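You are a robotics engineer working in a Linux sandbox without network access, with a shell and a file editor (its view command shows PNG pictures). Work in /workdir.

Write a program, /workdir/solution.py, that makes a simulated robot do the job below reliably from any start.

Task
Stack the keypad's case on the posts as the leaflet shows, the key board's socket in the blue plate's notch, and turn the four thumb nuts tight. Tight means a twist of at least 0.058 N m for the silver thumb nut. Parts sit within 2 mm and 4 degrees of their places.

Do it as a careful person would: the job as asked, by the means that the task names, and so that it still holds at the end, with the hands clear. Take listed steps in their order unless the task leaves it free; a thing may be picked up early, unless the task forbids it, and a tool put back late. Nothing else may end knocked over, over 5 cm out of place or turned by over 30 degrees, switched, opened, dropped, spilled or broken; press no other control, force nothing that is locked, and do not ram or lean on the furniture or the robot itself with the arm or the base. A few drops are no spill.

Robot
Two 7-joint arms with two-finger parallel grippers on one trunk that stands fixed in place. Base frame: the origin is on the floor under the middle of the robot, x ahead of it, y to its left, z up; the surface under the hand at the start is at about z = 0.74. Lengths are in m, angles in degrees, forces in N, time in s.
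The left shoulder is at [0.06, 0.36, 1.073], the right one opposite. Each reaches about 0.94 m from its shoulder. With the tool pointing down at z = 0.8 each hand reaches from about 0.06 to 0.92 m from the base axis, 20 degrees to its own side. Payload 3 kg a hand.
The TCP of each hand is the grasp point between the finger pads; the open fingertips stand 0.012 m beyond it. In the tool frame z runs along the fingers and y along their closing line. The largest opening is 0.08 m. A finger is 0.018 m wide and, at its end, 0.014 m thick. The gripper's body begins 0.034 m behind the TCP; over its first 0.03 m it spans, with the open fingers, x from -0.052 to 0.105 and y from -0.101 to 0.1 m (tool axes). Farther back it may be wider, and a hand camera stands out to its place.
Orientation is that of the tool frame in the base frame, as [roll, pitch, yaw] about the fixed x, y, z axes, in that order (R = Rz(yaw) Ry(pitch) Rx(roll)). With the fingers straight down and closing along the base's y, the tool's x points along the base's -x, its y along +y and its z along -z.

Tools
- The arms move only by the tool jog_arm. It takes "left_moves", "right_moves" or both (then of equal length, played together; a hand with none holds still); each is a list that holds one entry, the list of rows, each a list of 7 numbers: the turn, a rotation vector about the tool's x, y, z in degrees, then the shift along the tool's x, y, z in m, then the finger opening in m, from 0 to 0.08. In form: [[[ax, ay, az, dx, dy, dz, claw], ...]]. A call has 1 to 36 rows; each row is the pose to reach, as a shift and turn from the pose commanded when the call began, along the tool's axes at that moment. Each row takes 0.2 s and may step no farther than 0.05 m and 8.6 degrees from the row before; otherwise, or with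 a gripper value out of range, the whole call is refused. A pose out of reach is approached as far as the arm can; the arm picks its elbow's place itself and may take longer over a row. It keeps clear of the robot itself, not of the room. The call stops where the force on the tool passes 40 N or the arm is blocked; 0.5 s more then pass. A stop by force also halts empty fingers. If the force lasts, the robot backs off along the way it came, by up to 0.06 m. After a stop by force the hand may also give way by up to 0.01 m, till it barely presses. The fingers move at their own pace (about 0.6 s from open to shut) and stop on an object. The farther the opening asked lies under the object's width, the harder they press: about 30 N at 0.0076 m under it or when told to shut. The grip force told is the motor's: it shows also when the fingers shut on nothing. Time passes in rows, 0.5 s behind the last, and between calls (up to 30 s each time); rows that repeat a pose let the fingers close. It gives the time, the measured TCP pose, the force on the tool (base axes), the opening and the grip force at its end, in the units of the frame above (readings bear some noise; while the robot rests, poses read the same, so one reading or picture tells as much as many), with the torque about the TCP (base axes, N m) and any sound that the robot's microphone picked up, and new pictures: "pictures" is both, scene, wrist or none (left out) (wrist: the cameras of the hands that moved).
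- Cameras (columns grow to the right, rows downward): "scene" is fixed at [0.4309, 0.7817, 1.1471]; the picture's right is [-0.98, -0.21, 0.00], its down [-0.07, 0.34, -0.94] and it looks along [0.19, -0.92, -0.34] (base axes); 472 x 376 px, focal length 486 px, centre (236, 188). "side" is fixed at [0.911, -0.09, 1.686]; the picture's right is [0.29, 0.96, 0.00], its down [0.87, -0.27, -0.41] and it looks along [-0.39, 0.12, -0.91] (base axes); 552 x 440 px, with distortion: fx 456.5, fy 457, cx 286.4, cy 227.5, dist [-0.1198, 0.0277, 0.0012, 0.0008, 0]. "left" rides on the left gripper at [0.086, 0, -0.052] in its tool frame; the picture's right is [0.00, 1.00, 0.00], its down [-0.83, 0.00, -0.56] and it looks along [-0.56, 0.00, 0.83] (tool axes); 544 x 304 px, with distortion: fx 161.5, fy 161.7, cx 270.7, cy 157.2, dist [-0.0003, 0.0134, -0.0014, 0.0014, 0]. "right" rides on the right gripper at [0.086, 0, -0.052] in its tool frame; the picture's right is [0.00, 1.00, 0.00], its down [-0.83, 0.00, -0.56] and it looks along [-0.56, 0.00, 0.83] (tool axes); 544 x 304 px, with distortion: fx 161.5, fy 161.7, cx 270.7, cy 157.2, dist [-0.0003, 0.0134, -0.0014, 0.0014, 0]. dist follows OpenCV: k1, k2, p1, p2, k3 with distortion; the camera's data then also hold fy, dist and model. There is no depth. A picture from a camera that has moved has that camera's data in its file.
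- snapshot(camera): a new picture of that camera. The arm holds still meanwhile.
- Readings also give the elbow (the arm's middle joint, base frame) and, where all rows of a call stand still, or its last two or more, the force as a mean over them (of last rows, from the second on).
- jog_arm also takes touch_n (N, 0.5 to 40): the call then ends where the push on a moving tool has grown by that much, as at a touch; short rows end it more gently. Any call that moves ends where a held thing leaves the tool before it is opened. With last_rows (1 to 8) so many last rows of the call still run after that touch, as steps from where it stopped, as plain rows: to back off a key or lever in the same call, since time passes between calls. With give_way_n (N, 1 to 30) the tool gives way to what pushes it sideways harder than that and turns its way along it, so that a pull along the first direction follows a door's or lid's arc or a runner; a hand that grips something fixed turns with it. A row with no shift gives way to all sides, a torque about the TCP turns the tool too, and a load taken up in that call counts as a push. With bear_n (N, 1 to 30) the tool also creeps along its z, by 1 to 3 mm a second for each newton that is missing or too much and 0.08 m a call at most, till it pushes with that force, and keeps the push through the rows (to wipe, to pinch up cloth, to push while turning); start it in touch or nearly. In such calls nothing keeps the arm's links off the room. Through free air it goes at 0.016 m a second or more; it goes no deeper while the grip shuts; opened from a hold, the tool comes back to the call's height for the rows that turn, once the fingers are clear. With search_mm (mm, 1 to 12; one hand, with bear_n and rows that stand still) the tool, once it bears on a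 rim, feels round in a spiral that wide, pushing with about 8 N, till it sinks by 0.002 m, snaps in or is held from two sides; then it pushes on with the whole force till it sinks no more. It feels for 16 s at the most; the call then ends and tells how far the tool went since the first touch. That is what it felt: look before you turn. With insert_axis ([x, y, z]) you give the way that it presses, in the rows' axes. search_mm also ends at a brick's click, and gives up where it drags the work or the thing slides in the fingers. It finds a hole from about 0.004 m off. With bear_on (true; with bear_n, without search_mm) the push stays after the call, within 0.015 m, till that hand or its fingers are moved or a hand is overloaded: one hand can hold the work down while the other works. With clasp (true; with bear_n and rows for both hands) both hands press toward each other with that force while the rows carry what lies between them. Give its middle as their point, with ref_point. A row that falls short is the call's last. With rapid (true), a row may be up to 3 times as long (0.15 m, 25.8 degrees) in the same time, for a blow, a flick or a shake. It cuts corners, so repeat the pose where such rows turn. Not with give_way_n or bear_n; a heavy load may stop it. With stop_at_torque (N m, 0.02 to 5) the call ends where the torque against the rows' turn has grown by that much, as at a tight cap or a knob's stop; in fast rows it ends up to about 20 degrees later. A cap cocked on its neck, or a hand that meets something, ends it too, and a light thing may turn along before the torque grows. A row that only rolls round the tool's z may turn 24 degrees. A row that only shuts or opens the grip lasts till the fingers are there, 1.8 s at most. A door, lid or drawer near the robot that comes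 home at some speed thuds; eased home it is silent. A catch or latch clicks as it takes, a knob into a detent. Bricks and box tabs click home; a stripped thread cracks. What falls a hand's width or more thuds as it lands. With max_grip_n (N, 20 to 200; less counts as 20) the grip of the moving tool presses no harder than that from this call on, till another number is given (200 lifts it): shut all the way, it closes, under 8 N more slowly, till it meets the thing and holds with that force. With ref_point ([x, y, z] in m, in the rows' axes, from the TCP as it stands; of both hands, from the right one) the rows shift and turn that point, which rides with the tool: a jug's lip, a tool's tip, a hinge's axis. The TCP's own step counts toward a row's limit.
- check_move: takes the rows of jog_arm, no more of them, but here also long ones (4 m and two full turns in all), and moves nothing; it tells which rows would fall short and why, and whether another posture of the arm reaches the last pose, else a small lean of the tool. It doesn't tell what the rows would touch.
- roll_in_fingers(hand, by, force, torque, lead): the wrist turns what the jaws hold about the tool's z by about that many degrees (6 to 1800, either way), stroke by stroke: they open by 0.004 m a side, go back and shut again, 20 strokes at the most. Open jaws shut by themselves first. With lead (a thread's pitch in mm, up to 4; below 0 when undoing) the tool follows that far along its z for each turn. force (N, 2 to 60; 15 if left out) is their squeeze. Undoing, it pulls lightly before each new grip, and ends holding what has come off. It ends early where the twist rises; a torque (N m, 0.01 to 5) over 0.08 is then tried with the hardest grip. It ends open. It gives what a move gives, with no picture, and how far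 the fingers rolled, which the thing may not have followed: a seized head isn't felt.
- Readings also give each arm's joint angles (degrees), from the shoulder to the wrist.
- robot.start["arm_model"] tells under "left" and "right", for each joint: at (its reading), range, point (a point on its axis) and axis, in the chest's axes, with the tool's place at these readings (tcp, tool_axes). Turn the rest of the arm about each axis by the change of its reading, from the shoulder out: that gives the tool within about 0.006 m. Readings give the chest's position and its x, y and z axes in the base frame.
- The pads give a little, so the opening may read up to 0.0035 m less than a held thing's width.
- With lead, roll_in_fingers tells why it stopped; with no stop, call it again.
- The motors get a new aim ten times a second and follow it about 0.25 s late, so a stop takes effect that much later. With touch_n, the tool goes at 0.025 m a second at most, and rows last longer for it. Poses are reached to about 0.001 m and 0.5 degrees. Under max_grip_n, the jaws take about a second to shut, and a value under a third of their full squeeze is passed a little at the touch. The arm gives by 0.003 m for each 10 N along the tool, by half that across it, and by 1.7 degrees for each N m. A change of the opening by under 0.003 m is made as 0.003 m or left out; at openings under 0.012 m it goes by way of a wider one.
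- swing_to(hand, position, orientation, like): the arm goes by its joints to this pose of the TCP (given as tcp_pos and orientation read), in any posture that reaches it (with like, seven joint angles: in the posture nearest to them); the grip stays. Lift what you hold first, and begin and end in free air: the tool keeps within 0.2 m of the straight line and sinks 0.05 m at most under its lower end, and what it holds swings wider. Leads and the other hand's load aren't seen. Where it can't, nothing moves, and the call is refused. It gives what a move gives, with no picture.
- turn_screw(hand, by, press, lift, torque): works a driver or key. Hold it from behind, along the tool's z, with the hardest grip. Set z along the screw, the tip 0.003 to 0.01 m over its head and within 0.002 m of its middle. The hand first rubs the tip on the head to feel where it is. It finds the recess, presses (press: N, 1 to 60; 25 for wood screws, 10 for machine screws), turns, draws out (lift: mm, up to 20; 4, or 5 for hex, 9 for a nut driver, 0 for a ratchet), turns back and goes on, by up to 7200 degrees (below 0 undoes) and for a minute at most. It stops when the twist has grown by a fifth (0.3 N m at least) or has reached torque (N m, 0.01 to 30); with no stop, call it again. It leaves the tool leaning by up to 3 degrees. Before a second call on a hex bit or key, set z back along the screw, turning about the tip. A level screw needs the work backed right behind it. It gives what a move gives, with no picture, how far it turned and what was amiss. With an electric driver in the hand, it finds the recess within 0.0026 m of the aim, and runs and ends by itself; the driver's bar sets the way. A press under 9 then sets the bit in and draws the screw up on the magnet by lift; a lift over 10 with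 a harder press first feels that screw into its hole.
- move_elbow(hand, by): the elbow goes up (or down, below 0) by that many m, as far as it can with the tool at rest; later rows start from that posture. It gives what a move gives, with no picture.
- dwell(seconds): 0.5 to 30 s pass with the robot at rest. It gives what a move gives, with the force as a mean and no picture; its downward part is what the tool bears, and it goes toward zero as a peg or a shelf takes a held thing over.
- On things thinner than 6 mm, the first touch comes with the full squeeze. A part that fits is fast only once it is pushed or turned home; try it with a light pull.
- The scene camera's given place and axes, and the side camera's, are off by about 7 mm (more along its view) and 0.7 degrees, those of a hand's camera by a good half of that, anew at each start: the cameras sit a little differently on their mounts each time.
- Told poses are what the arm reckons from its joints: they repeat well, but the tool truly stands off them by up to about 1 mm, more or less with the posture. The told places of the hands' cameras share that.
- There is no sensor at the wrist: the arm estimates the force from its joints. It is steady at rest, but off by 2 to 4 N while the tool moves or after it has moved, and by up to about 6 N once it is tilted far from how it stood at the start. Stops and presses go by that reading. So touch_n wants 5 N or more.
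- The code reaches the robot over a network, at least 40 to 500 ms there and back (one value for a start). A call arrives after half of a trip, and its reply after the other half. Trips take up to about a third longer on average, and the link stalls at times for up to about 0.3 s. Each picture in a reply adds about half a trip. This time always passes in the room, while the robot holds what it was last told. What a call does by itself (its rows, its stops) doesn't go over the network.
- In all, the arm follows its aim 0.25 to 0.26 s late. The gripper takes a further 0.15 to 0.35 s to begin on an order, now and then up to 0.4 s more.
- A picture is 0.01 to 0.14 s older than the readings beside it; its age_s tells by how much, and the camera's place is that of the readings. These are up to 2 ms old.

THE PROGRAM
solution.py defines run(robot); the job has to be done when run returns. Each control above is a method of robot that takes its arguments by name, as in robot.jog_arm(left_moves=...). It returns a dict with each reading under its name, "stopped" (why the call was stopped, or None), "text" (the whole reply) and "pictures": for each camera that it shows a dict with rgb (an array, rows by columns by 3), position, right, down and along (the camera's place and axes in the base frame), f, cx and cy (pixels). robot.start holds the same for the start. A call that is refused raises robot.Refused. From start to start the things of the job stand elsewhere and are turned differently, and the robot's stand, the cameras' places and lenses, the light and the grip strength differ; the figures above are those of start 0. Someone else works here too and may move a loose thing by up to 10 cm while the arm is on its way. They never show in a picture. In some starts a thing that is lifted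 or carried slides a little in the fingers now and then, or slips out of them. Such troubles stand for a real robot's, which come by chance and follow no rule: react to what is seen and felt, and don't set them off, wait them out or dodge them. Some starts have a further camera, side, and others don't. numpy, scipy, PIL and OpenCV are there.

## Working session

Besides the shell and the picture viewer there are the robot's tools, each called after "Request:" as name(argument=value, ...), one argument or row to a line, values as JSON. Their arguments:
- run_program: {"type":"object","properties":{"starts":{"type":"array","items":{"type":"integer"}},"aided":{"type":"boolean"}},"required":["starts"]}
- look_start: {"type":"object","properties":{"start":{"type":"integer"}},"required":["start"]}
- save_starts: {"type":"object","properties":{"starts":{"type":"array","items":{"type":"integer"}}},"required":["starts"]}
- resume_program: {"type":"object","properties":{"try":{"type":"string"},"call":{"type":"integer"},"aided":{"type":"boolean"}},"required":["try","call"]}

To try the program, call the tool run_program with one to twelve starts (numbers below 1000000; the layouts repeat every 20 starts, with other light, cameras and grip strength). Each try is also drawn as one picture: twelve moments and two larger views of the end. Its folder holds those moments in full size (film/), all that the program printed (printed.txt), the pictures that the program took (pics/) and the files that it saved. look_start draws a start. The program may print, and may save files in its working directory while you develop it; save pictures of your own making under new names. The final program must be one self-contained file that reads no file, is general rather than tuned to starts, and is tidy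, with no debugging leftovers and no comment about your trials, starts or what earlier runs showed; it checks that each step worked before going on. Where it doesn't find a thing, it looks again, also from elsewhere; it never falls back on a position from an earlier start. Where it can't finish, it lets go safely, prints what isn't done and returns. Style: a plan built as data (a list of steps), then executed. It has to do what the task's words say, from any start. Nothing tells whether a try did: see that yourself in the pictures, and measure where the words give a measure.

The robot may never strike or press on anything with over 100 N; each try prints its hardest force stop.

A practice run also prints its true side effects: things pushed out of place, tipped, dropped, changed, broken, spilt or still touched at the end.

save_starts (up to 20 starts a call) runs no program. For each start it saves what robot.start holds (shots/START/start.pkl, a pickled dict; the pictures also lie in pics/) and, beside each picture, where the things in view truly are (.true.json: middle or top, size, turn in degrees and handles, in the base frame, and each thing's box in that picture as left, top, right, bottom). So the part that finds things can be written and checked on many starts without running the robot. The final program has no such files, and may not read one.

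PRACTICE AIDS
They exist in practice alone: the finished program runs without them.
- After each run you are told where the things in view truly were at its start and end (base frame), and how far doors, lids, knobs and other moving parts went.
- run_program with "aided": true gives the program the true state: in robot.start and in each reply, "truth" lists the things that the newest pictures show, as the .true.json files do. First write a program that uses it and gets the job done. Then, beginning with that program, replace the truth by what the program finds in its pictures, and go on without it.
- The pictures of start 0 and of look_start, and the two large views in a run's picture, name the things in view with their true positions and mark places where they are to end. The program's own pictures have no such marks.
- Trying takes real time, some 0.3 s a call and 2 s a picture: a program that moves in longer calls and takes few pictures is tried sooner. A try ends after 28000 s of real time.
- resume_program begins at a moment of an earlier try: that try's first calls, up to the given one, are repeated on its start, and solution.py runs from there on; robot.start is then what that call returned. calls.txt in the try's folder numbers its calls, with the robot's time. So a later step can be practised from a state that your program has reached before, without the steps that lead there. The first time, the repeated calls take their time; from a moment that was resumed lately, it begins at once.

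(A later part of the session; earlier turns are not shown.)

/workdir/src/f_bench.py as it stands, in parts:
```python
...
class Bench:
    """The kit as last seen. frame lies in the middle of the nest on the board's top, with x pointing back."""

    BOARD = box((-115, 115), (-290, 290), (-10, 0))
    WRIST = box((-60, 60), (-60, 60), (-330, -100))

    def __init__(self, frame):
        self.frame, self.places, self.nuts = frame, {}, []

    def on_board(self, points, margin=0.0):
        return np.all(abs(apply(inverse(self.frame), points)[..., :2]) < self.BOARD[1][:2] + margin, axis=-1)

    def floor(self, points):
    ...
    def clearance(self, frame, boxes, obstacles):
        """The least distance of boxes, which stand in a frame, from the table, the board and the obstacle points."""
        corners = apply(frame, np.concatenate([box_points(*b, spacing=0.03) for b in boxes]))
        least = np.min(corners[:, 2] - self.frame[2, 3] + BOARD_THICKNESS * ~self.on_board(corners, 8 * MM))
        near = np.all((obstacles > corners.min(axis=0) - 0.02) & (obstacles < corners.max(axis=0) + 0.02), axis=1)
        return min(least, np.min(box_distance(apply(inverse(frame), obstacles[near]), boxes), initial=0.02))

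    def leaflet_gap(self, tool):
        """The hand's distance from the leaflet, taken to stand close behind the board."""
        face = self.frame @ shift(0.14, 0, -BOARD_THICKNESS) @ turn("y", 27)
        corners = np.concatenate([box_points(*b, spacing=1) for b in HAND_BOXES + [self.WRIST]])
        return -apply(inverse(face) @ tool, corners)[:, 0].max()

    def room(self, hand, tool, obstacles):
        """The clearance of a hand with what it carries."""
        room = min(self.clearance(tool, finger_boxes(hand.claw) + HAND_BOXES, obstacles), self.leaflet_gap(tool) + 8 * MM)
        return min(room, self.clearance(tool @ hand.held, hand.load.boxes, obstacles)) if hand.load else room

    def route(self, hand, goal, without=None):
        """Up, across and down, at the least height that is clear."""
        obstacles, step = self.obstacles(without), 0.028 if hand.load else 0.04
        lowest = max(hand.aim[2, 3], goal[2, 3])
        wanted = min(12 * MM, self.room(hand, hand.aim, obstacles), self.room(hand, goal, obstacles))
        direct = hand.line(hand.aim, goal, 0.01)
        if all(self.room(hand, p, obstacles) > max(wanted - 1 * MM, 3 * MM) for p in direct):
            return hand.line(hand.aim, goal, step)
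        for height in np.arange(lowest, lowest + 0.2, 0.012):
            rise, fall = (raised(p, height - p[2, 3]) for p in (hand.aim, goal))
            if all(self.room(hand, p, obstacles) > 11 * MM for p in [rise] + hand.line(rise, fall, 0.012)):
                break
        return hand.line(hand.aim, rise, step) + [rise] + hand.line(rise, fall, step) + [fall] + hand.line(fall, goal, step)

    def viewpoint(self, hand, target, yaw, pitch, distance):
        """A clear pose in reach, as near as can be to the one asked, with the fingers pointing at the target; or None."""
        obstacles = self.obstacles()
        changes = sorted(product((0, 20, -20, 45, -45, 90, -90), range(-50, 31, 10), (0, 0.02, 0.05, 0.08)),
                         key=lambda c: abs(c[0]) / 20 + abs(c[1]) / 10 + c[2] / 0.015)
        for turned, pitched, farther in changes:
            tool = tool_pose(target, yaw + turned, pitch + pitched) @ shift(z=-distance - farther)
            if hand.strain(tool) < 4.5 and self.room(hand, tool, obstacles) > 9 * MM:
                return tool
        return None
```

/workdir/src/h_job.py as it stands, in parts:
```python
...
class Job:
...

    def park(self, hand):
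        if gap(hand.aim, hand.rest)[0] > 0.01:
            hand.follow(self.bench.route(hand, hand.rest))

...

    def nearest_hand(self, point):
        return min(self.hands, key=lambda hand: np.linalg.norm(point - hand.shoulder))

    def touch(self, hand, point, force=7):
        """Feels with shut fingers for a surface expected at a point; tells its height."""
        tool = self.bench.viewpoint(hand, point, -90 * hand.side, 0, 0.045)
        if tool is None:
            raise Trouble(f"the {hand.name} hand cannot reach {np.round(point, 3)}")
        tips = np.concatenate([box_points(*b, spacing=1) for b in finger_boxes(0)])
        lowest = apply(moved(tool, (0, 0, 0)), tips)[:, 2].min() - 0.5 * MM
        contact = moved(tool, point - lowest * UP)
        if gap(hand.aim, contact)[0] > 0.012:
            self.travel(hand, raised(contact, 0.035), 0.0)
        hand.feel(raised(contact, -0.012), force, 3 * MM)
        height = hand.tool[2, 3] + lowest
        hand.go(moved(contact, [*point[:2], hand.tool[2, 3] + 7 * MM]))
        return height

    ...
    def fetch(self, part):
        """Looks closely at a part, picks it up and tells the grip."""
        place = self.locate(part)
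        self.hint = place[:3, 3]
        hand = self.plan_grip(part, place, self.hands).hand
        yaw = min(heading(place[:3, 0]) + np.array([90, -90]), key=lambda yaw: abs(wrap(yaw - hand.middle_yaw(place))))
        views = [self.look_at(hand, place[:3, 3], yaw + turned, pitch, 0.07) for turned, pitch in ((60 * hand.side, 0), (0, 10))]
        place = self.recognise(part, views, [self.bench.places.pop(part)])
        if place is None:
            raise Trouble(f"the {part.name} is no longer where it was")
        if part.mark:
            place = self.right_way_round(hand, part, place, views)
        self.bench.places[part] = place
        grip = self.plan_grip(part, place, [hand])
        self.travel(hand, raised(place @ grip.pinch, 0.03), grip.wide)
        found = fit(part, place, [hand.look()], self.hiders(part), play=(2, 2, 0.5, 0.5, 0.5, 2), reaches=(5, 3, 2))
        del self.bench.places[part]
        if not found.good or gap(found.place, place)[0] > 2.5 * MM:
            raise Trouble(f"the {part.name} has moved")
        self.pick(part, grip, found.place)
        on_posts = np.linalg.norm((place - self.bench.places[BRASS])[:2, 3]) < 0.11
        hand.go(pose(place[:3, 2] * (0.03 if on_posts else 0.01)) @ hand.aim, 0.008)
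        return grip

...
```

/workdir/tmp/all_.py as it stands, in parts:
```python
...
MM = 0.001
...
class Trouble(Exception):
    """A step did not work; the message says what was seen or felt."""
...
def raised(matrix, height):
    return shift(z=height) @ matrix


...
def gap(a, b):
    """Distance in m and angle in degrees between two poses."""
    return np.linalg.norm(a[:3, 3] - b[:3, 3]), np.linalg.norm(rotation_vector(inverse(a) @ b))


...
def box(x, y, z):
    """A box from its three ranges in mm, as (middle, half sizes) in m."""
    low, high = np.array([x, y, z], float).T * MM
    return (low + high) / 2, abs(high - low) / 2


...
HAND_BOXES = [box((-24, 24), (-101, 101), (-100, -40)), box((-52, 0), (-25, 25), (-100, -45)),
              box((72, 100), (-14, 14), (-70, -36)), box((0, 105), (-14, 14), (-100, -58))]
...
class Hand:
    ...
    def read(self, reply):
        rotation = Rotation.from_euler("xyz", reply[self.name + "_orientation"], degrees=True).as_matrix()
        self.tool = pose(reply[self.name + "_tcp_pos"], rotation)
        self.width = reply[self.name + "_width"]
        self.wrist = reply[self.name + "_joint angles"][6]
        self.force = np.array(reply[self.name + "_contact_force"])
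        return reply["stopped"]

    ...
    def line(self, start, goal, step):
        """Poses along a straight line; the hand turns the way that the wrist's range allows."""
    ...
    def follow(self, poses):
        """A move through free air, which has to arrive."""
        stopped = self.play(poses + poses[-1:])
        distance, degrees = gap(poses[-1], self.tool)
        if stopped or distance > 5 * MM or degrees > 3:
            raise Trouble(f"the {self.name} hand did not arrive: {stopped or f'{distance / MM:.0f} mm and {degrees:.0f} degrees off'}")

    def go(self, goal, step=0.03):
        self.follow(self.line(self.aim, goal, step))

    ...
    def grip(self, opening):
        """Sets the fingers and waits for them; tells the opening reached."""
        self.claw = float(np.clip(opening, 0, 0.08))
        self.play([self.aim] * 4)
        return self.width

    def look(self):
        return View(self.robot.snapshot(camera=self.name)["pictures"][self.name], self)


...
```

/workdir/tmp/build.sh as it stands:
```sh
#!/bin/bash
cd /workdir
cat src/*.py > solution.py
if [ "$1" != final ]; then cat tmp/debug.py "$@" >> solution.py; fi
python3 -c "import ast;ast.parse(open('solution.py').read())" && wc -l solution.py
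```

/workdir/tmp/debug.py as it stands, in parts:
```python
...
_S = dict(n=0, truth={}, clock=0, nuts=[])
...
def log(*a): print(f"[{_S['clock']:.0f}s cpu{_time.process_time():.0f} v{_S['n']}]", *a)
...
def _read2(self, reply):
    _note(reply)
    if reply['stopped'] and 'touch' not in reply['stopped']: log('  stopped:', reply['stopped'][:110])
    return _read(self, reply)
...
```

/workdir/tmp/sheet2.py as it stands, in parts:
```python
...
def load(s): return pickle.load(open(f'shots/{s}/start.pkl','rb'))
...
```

View /workdir/tmp/a.png

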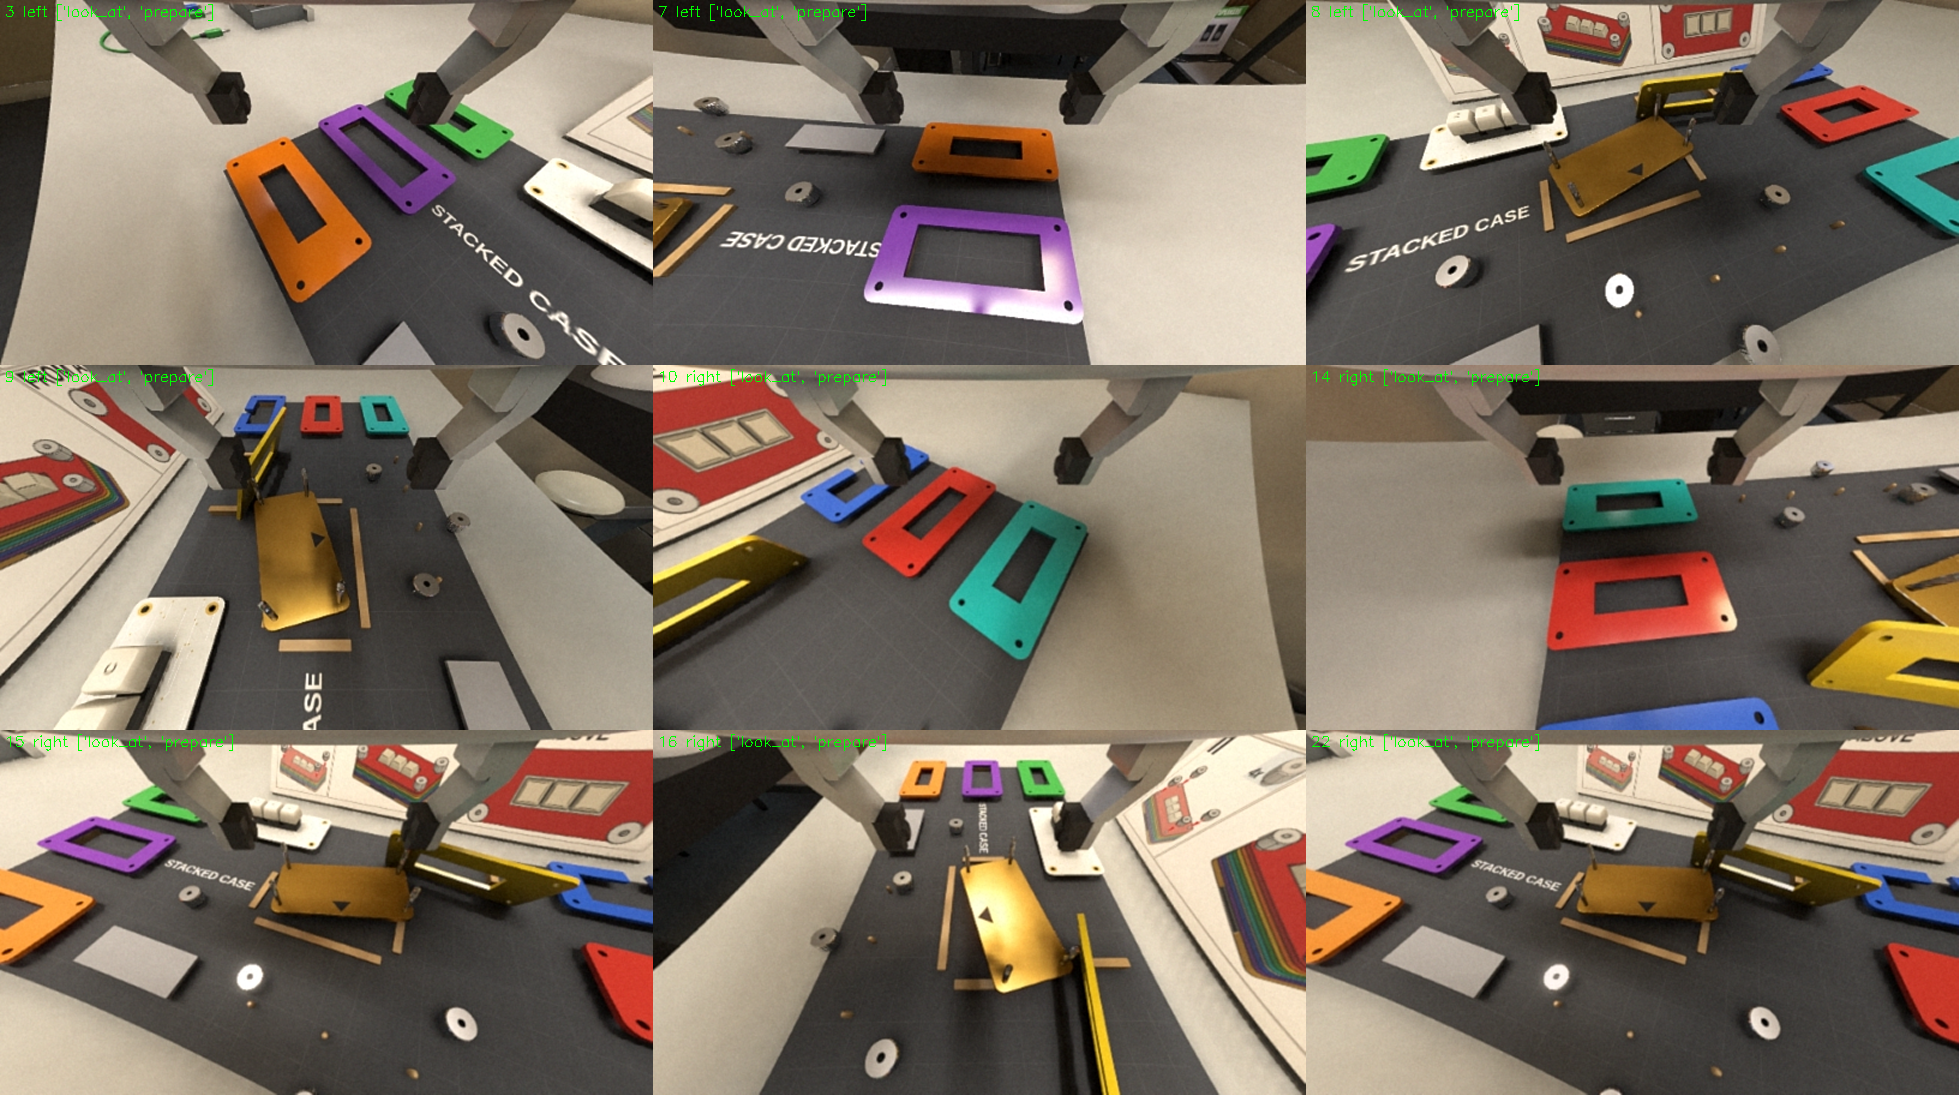

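```bash
cd /workdir; python3 - <<'E'
s=open('src/f_bench.py').read()
a=s.index("    def room(self"); b=s.index("    def viewpoint")
s=s[:a]+'''    def room(self, hand, tool, obstacles):
        """The clearance of a hand, at any opening of its fingers, and of what it carries."""
        room = min(self.clearance(tool, [self.FINGER_SPAN] + HAND_BOXES, obstacles), self.leaflet_gap(tool) + 8 * MM)
        return min(room, self.clearance(tool @ hand.held, hand.load.boxes, obstacles)) if hand.load else room

    def lifted_clear(self, hand, tool, obstacles):
        """The pose, raised until the hand is clear."""
        return next((p for h in np.arange(0, 0.15, 0.006) if self.room(hand, p := raised(tool, h), obstacles) > 11 * MM), p)

    def route(self, hand, goal):
        """From a clear pose across and down to the goal, straight if that is clear and else as low as is."""
        obstacles, step = self.obstacles(), 0.028 if hand.load else 0.04
        start, end = hand.aim, self.lifted_clear(hand, goal, obstacles)
        for height in np.arange(0, 0.25, 0.012) + min(start[2, 3], end[2, 3]):
            rise, fall = (raised(p, max(0.0, height - p[2, 3])) for p in (start, end))
            if all(self.room(hand, p, obstacles) > 9 * MM for p in hand.line(rise, fall, 0.012)):
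                break
        poses = []
        for a, b in ((start, rise), (rise, fall), (fall, goal)):
            if max(gap(a, b)) > 1e-4:
                poses += poses[-1:] + hand.line(a, b, step)
        return poses or [goal]

'''+s[b:]
s=s.replace('''    WRIST = box''','''    FINGER_SPAN = box((-11, 11), (-64, 64), (-46, 12))
    WRIST = box''')
s=s.replace("self.room(hand, tool, obstacles) > 9 * MM:\n                return tool","self.room(hand, tool, obstacles) > 11 * MM:\n                return tool")
s=s.replace('''        return next((p for h in np.arange(0, 0.15, 0.006) if self.room(hand, p := raised(tool, h), obstacles) > 11 * MM), p)
''','''        for _ in range(25):
            if self.room(hand, tool, obstacles) > 11 * MM:
                break
            tool = raised(tool, 6 * MM)
        return tool
''')
open('src/f_bench.py','w').write(s)
s=open('src/h_job.py').read()
a=s.index("    def park(self"); b=s.index("    def nearest_hand")
s=s[:a]+'''    def rise(self, hand):
        clear = self.bench.lifted_clear(hand, hand.aim, self.bench.obstacles())
        if gap(clear, hand.aim)[0] > 0:
            hand.go(clear, 0.02)

    def park(self, hand):
        if gap(hand.aim, hand.rest)[0] > 0.01:
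            self.rise(hand)
            hand.follow(self.bench.route(hand, hand.rest))

    def travel(self, hand, goal, claw=None):
        for other in self.hands:
            if other is not hand:
                self.park(other)
        self.rise(hand)
        hand.claw = hand.claw if claw is None else claw
        hand.follow(self.bench.route(hand, goal))

    def look_at(self, hand, target, yaw, pitch, distance):
        tool = self.bench.viewpoint(hand, target, yaw, pitch, distance)
        if tool is None:
            raise Trouble(f"the {hand.name} hand cannot get a view of {np.round(target, 3)}")
        self.travel(hand, tool, 0.08)
        return hand.look()

'''+s[b:]
s=s.replace('''            self.travel(hand, raised(contact, 0.035), 0.0)
''','''            self.travel(hand, raised(contact, 0.05), 0.0)
            hand.go(raised(contact, 0.018))
''')
s=s.replace('''        self.travel(hand, raised(place @ grip.pinch, 0.03), grip.wide)
''','''        self.travel(hand, raised(place @ grip.pinch, 0.035), grip.wide)
''')
open('src/h_job.py','w').write(s)
s=open('tmp/debug.py').read()
s=s.replace("if reply['stopped'] and 'touch' not in reply['stopped']: log('  stopped:', reply['stopped'][:110])","if reply['stopped'] and ('as was asked' not in reply['stopped'] or _S['n']<3): log('  stopped:', reply['stopped'][:330])")
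open('tmp/debug.py','w').write(s)
E
tmp/build.sh
```

```text
1111 solution.py
```

Request:
run_program(
  starts=[39],
  aided=true,
)

```text
start 39: the program ran to its end; ended at 382 s after 183 calls; force stops 0; side effects: none; picture: runs/014_start39/film.png
truly, at the start (base frame, m): purple case plate middle [0.618, 0.231, 0.758], turned -90.0 degrees; blue case plate middle [0.702, -0.231, 0.758], turned -90.0 degrees; white key board middle [0.702, 0.089, 0.768], turned -90.0 degrees; teal case plate middle [0.534, -0.231, 0.758], turned -90.0 degrees; green case plate middle [0.702, 0.231, 0.758], turned -90.0 degrees; yellow case plate middle [0.702, -0.089, 0.758], turned -90.0 degrees; orange case plate middle [0.534, 0.231, 0.758], turned -90.0 degrees; red case plate middle [0.618, -0.231, 0.758], turned -90.0 degrees; grey foam pad middle [0.534, 0.104, 0.758], turned -90.0 degrees; silver thumb nut middle [0.588, 0.108, 0.756], turned -105.0 degrees; silver thumb nut middle [0.547, 0.026, 0.756], turned -56.0 degrees; silver thumb nut middle [0.504, -0.029, 0.756], turned 86.0 degrees; silver thumb nut middle [0.564, -0.096, 0.756], turned -132.0 degrees; brass bottom plate middle [0.618, 0.0, 0.767], turned -90.0 degrees; black kit board middle [0.618, 0.0, 0.749], turned -90.0 degrees; green plug middle [0.584, 0.585, 0.745], turned -90.0 degrees
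truly, at the end (base frame, m): purple case plate middle [0.618, -0.001, 0.758], turned -90.0 degrees; blue case plate middle [0.702, -0.231, 0.758], turned -90.0 degrees; white key board middle [0.702, 0.089, 0.768], turned -90.0 degrees; teal case plate middle [0.534, -0.231, 0.758], turned -90.0 degrees; green case plate middle [0.702, 0.231, 0.758], turned -90.0 degrees; yellow case plate middle [0.702, -0.089, 0.758], turned -90.0 degrees; orange case plate middle [0.534, 0.231, 0.758], turned -90.0 degrees; red case plate middle [0.618, -0.231, 0.758], turned -90.0 degrees; grey foam pad middle [0.617, 0.014, 0.76], turned -90.0 degrees; silver thumb nut middle [0.588, 0.108, 0.756], turned -105.0 degrees; silver thumb nut middle [0.547, 0.026, 0.756], turned -56.0 degrees; silver thumb nut middle [0.504, -0.029, 0.756], turned 86.0 degrees; silver thumb nut middle [0.564, -0.096, 0.756], turned -132.0 degrees; brass bottom plate middle [0.618, 0.0, 0.767], turned -90.0 degrees; black kit board middle [0.618, 0.0, 0.749], turned -90.0 degrees; leaflet middle [0.878, -0.063, 0.873], turned -92.0 degrees
Trouble, trying to stack the foam pad: the fingers closed to 21.1 mm at the foam pad
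Trouble, trying to stack the foam pad: the foam pad does not lie flat
Trouble, trying to stack the foam pad: there is no clear grip on the foam pad
Trouble, trying to stack the foam pad: there is no clear grip on the foam pad
Trouble, trying to stack the foam pad: there is no clear grip on the foam pad
Trouble, trying to stack the foam pad: there is no clear grip on the foam pad
Trouble, trying to stack the foam pad: there is no clear grip on the foam pad
Not done: stack the foam pad; stack the blue plate; stack the key board; stack the teal plate; stack the green plate; stack the yellow plate; stack the orange p
```

```bash
cd /workdir && wc -l src/*.py tmp/debug.py tmp/load.py && cat src/a_base.py src/b_vision.py
```

```text
   96 src/a_base.py
  191 src/b_vision.py
  176 src/c_parts.py
    4 src/d_nuts.py
   83 src/e_hand.py
   94 src/f_bench.py
   64 src/g_grips.py
  321 src/h_job.py
   25 src/z_plan.py
   57 tmp/debug.py
   46 tmp/load.py
 1157 total
from itertools import product

import cv2
import numpy as np
from scipy.optimize import least_squares, linear_sum_assignment, minimize
from scipy.spatial.transform import Rotation

MM = 0.001
UP = np.array([0.0, 0.0, 1.0])


class Trouble(Exception):
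    """A step did not work; the message says what was seen or felt."""


# ---------------------------------------------------------------- poses (4 x 4 matrices)

def pose(position=(0, 0, 0), rotation=np.eye(3)):
    matrix = np.eye(4)
    matrix[:3, :3], matrix[:3, 3] = rotation, position
    return matrix


def shift(x=0.0, y=0.0, z=0.0):
    return pose((x, y, z))


def turn(axis, degrees):
    return pose(rotation=Rotation.from_euler(axis, degrees, degrees=True).as_matrix())


def twist(six):
    """A shift in m followed by a rotation vector in radians, as a pose."""
    return pose(six[:3], cv2.Rodrigues(np.asarray(six[3:6], float))[0])


def inverse(matrix):
    back = matrix[:3, :3].T
    return pose(-back @ matrix[:3, 3], back)


def apply(matrix, points):
    return np.asarray(points) @ matrix[:3, :3].T + matrix[:3, 3]


def moved(matrix, position):
    return pose(position, matrix[:3, :3])


def raised(matrix, height):
    return shift(z=height) @ matrix


def unit(vectors):
    return vectors / (np.linalg.norm(vectors, axis=-1, keepdims=True) + 1e-12)


def wrap(degrees):
    return (degrees + 180) % 360 - 180


def heading(vector):
    return np.degrees(np.arctan2(vector[1], vector[0]))


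def angle(a, b):
    return np.degrees(np.arccos(np.clip(unit(a) @ unit(b), -1, 1)))


def rotation_vector(matrix):
    return Rotation.from_matrix(matrix[:3, :3]).as_rotvec(degrees=True)


def between(a, b, share):
    step = inverse(a) @ b
    return a @ twist(share * np.r_[step[:3, 3], np.radians(rotation_vector(step))])


def gap(a, b):
    """Distance in m and angle in degrees between two poses."""
    return np.linalg.norm(a[:3, 3] - b[:3, 3]), np.linalg.norm(rotation_vector(inverse(a) @ b))


DOWN = turn("y", 180)


def tool_pose(position, yaw=0.0, pitch=0.0):
    """Fingers down; at yaw 0 the camera looks along +x, and a positive pitch raises the camera."""
    return pose(position) @ turn("z", yaw) @ turn("y", pitch) @ DOWN


def yaw_and_lean(tool):
    """Splits a tool pose into its turn about the vertical and the lean that is left."""
    quaternion = Rotation.from_matrix((tool @ DOWN)[:3, :3]).as_quat()
    yaw = np.degrees(2 * np.arctan2(quaternion[2], quaternion[3]))
    return yaw, rotation_vector(tool @ DOWN @ turn("z", -yaw))


# ---------------------------------------------------------------- boxes

def box(x, y, z):
    """A box from its three ranges in mm, as (middle, half sizes) in m."""
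    low, high = np.array([x, y, z], float).T * MM
    return (low + high) / 2, abs(high - low) / 2


def finger_boxes(opening):
    half = opening / 2 / MM
    return [box(x, (side * half, side * (half + thick)), z) for side in (1, -1)
            for x, thick, z in (((-9, 9), 14, (-6, 12)), ((-10, 10), 21, (-14, -6)), ((-11, 11), 27, (-46, -14)))]


HAND_BOXES = [box((-24, 24), (-101, 101), (-100, -40)), box((-52, 0), (-25, 25), (-100, -45)),
              box((72, 100), (-14, 14), (-70, -36)), box((0, 105), (-14, 14), (-100, -58))]


def box_distance(points, boxes):
    """The distance of each point from the nearest box; below zero inside one."""
    beyond = np.array([abs(points - middle) - half for middle, half in boxes])
    return (np.linalg.norm(np.maximum(beyond, 0), axis=2) + np.minimum(beyond.max(axis=2), 0)).min(axis=0)


def box_points(middle, half, spacing=4 * MM):
    """Points spread over a box's faces."""
    grid = np.stack(np.meshgrid(*[np.linspace(-1, 1, int(2 * h / spacing) + 2) for h in half]), -1).reshape(-1, 3)
    return middle + half * grid[abs(grid).max(axis=1) == 1]


def box_hides(eye, points, middle, half):
    """Which points lie behind the box, seen from the eye."""
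    sight = points - eye + 1e-12
    crossings = np.array([(middle + side * half - eye) / sight for side in (1, -1)])
    enters, leaves = crossings.min(axis=0).max(axis=1), crossings.max(axis=0).min(axis=1)
    return (enters < leaves) & (enters < 1) & (leaves > 0)


# ---------------------------------------------------------------- pictures

CAMERA_MOUNT = shift(0.086, 0, -0.052) @ turn("y", -34.2) @ turn("z", 90)


class View:
    """One picture of a hand's camera, with the hand as it stood."""

    def __init__(self, picture, hand):
        self.hand, self.opening = hand, hand.width
        axes = np.column_stack([picture[axis] for axis in ("right", "down", "along")])
        told = pose(picture["position"], Rotation.from_matrix(axes).as_matrix())
        self.tool = between(hand.tool, told @ inverse(CAMERA_MOUNT), 0.5)
        self.focal = np.array([picture["f"], picture.get("fy", picture["f"])])
        self.centre = np.array([picture["cx"], picture["cy"]])
        self.lens = np.array(picture.get("dist", np.zeros(5)), float)
        self.rgb = np.ascontiguousarray(picture["rgb"])
        self.size = np.array(self.rgb.shape[1::-1])

    @property
    def camera(self):
        return self.tool @ self.hand.mount

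    def pixels(self, local):
        """Where points, given in the camera's frame, lie in the picture."""
        x, y = (np.clip(local[..., i] / np.maximum(local[..., 2], 1e-4), -3, 3) for i in (0, 1))
        k1, k2, p1, p2, k3 = self.lens
        r2 = x * x + y * y
        gain = 1 + r2 * (k1 + r2 * (k2 + r2 * k3))
        bent = [x * gain + 2 * p1 * x * y + p2 * (r2 + 2 * x * x), y * gain + p1 * (r2 + 2 * y * y) + 2 * p2 * x * y]
        return np.stack(bent, -1) * self.focal + self.centre

    def project(self, points):
        return self.pixels(apply(inverse(self.camera), points))

    def shows(self, points, solids=()):
        """Which points lie in the picture and are hidden neither by the hand nor by the given (pose, box) pairs."""
        pixels = self.project(points)
        shown = np.all((pixels > 4) & (pixels < self.size - 5), axis=1)
        hand = [(self.tool, (middle, half + 1.5 * MM)) for middle, half in finger_boxes(self.opening) + HAND_BOXES[:1]]
        eye = self.camera[:3, 3]
        for frame, solid in hand + list(solids):
            back = inverse(frame)
            shown &= ~box_hides(apply(back, eye), apply(back, points), *solid)
        return shown

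    def colours(self):
        return self.rgb.astype(np.float32)


def sample(image, pixels):
    """The image's values at pixel places of any array shape."""
    flat = pixels.reshape(-1, pixels.shape[-2], 2).astype(np.float32)
    values = cv2.remap(image, flat, None, cv2.INTER_LINEAR, borderMode=cv2.BORDER_REPLICATE)
    return values.reshape(pixels.shape[:-1] + image.shape[2:])


def tint(view, hue, tolerance):
    """How strongly each pixel has a hue, in grey levels."""
    hsv = cv2.cvtColor(view.colours(), cv2.COLOR_RGB2HSV)
    return hsv[..., 1] * hsv[..., 2] * np.exp(-0.5 * (wrap(hsv[..., 0] - hue) / tolerance) ** 4)


def whiteness(view):
    return view.colours().min(axis=2)


# ---------------------------------------------------------------- fitting outlines to pictures

def polygon(corners, height, spacing=2.5, trim=1.5):
    """Edge samples (place, direction, outward normal) of a polygon given anticlockwise in mm; clockwise makes a hole."""
    samples = []
    for a, b in zip(corners, np.roll(corners, -1, axis=0)):
        length, (dx, dy) = np.linalg.norm(b - a), unit(b - a)
        for t in np.linspace(trim, length - trim, max(2, int((length - 2 * trim) / spacing) + 1)):
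            samples.append([np.r_[a + t * np.array([dx, dy]), height] * MM, (dx, dy, 0), (dy, -dx, 0)])
    return np.array(samples)


def rectangle(width, length):
    return np.array([[1, 1], [-1, 1], [-1, -1], [1, -1]]) * [width / 2, length / 2]


def circle(x, y, height, radius, count, side=1):
    """Edge samples of a disc, or with side -1 of a hole."""
    turns = np.arange(count) * 2 * np.pi / count
    out = np.column_stack([np.cos(turns), np.sin(turns), 0 * turns])
    return np.stack([(out * radius + [x, y, height]) * MM, np.cross(UP, out), side * out], axis=1)


class Sighting:
    """A shape in a view: finds the shape's edges in the picture near where a pose puts them."""

    def __init__(self, shape, view, solids=()):
        self.shape, self.view, self.solids = shape, view, list(solids)
        self.image = shape.paint(view)

    def mark(self, local, reach):
        view, place = self.view, self.view.camera @ local
        edges = self.shape.outline(inverse(local)[:3, 3])
        edges = edges[view.shows(apply(place, edges[:, 0]), self.solids + [(place, b) for b in self.shape.blocks])]
        self.points, self.found = edges[:, 0], np.zeros(len(edges), bool)
        self.marks = self.normals = np.zeros((len(edges), 2))
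        if not len(edges):
            return
        pixels, ahead, outside = (view.pixels(apply(local, self.points + step))
                                  for step in (0, edges[:, 1] * 0.1 * MM, edges[:, 2] * 0.1 * MM))
        along = unit(ahead - pixels)
        normals = along[:, ::-1] * [1, -1]
        self.normals = normals * np.sign(np.sum(normals * (outside - pixels), axis=1, keepdims=True))
        offsets = np.arange(-reach - 1.5, reach + 1.6, 0.5)
        lines = pixels[:, None] + self.normals[:, None] * offsets[:, None]
        profile = np.mean([sample(self.image, lines + along[:, None] * side) for side in (-1, 0, 1)], axis=0)
        fall = profile[:, :-4] - profile[:, 4:]
        if fall.ndim == 3:
            fall = np.linalg.norm(fall, axis=2)
        offsets, rows = offsets[3:-3], np.arange(len(edges))
        peaks = np.where((fall[:, 1:-1] >= fall[:, :-2]) & (fall[:, 1:-1] > fall[:, 2:]), fall[:, 1:-1], 0)
        best = np.argmax(peaks * np.exp(-0.7 * (offsets / reach) ** 2), axis=1)
        before, at, after = (fall[rows, best + i] for i in range(3))
        found = offsets[best] + np.clip(0.25 * (before - after) / np.minimum(before - 2 * at + after, -1e-6), -0.25, 0.25)
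        self.marks = pixels + self.normals * found[:, None]
        self.found = peaks[rows, best] > max(self.shape.faintest, 0.2 * np.percentile(peaks[rows, best], 75))

    def misses(self, local):
        """How far, in pixels, each found edge lies outside the outline."""
        return np.sum((self.marks - self.view.pixels(apply(local, self.points))) * self.normals, axis=1)[self.found]


def align(sightings, arrange, spread, reaches):
    """Robust least squares on the edges. arrange(numbers) gives each sighting's shape in its camera's frame; the
    numbers start at zero and are expected within spread. Bright faces look a little too large, by one more number."""
    spread = np.r_[spread, 0.3]
    numbers = np.zeros(len(spread))

    def residuals(trial):
        return np.concatenate([s.misses(local) for s, local in zip(sightings, arrange(trial * spread))]) - trial[-1] * spread[-1]

    for reach in reaches:
        for sighting, local in zip(sightings, arrange(numbers * spread)):
            sighting.mark(local, reach)
        errors = residuals(numbers)
        slopes = np.column_stack([(residuals(numbers + step) - errors) / 0.01 for step in np.eye(len(numbers)) * 0.01])
        change, scale = np.zeros(len(numbers)), max(0.5, reach / 4)
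        for _ in range(4):
            weights = 1 / (1 + ((errors + slopes @ change) / scale) ** 2) / (2 * scale) ** 2
            normal = slopes.T @ (slopes * weights[:, None]) + np.eye(len(numbers))
            change = -np.linalg.solve(normal, slopes.T @ (weights * errors) + numbers)
        numbers = numbers + change
    shown = sum(len(s.points) for s in sightings)
    return numbers[:-1] * spread[:-1], np.sum(abs(residuals(numbers)) < 0.8) / max(shown, 1), shown
```

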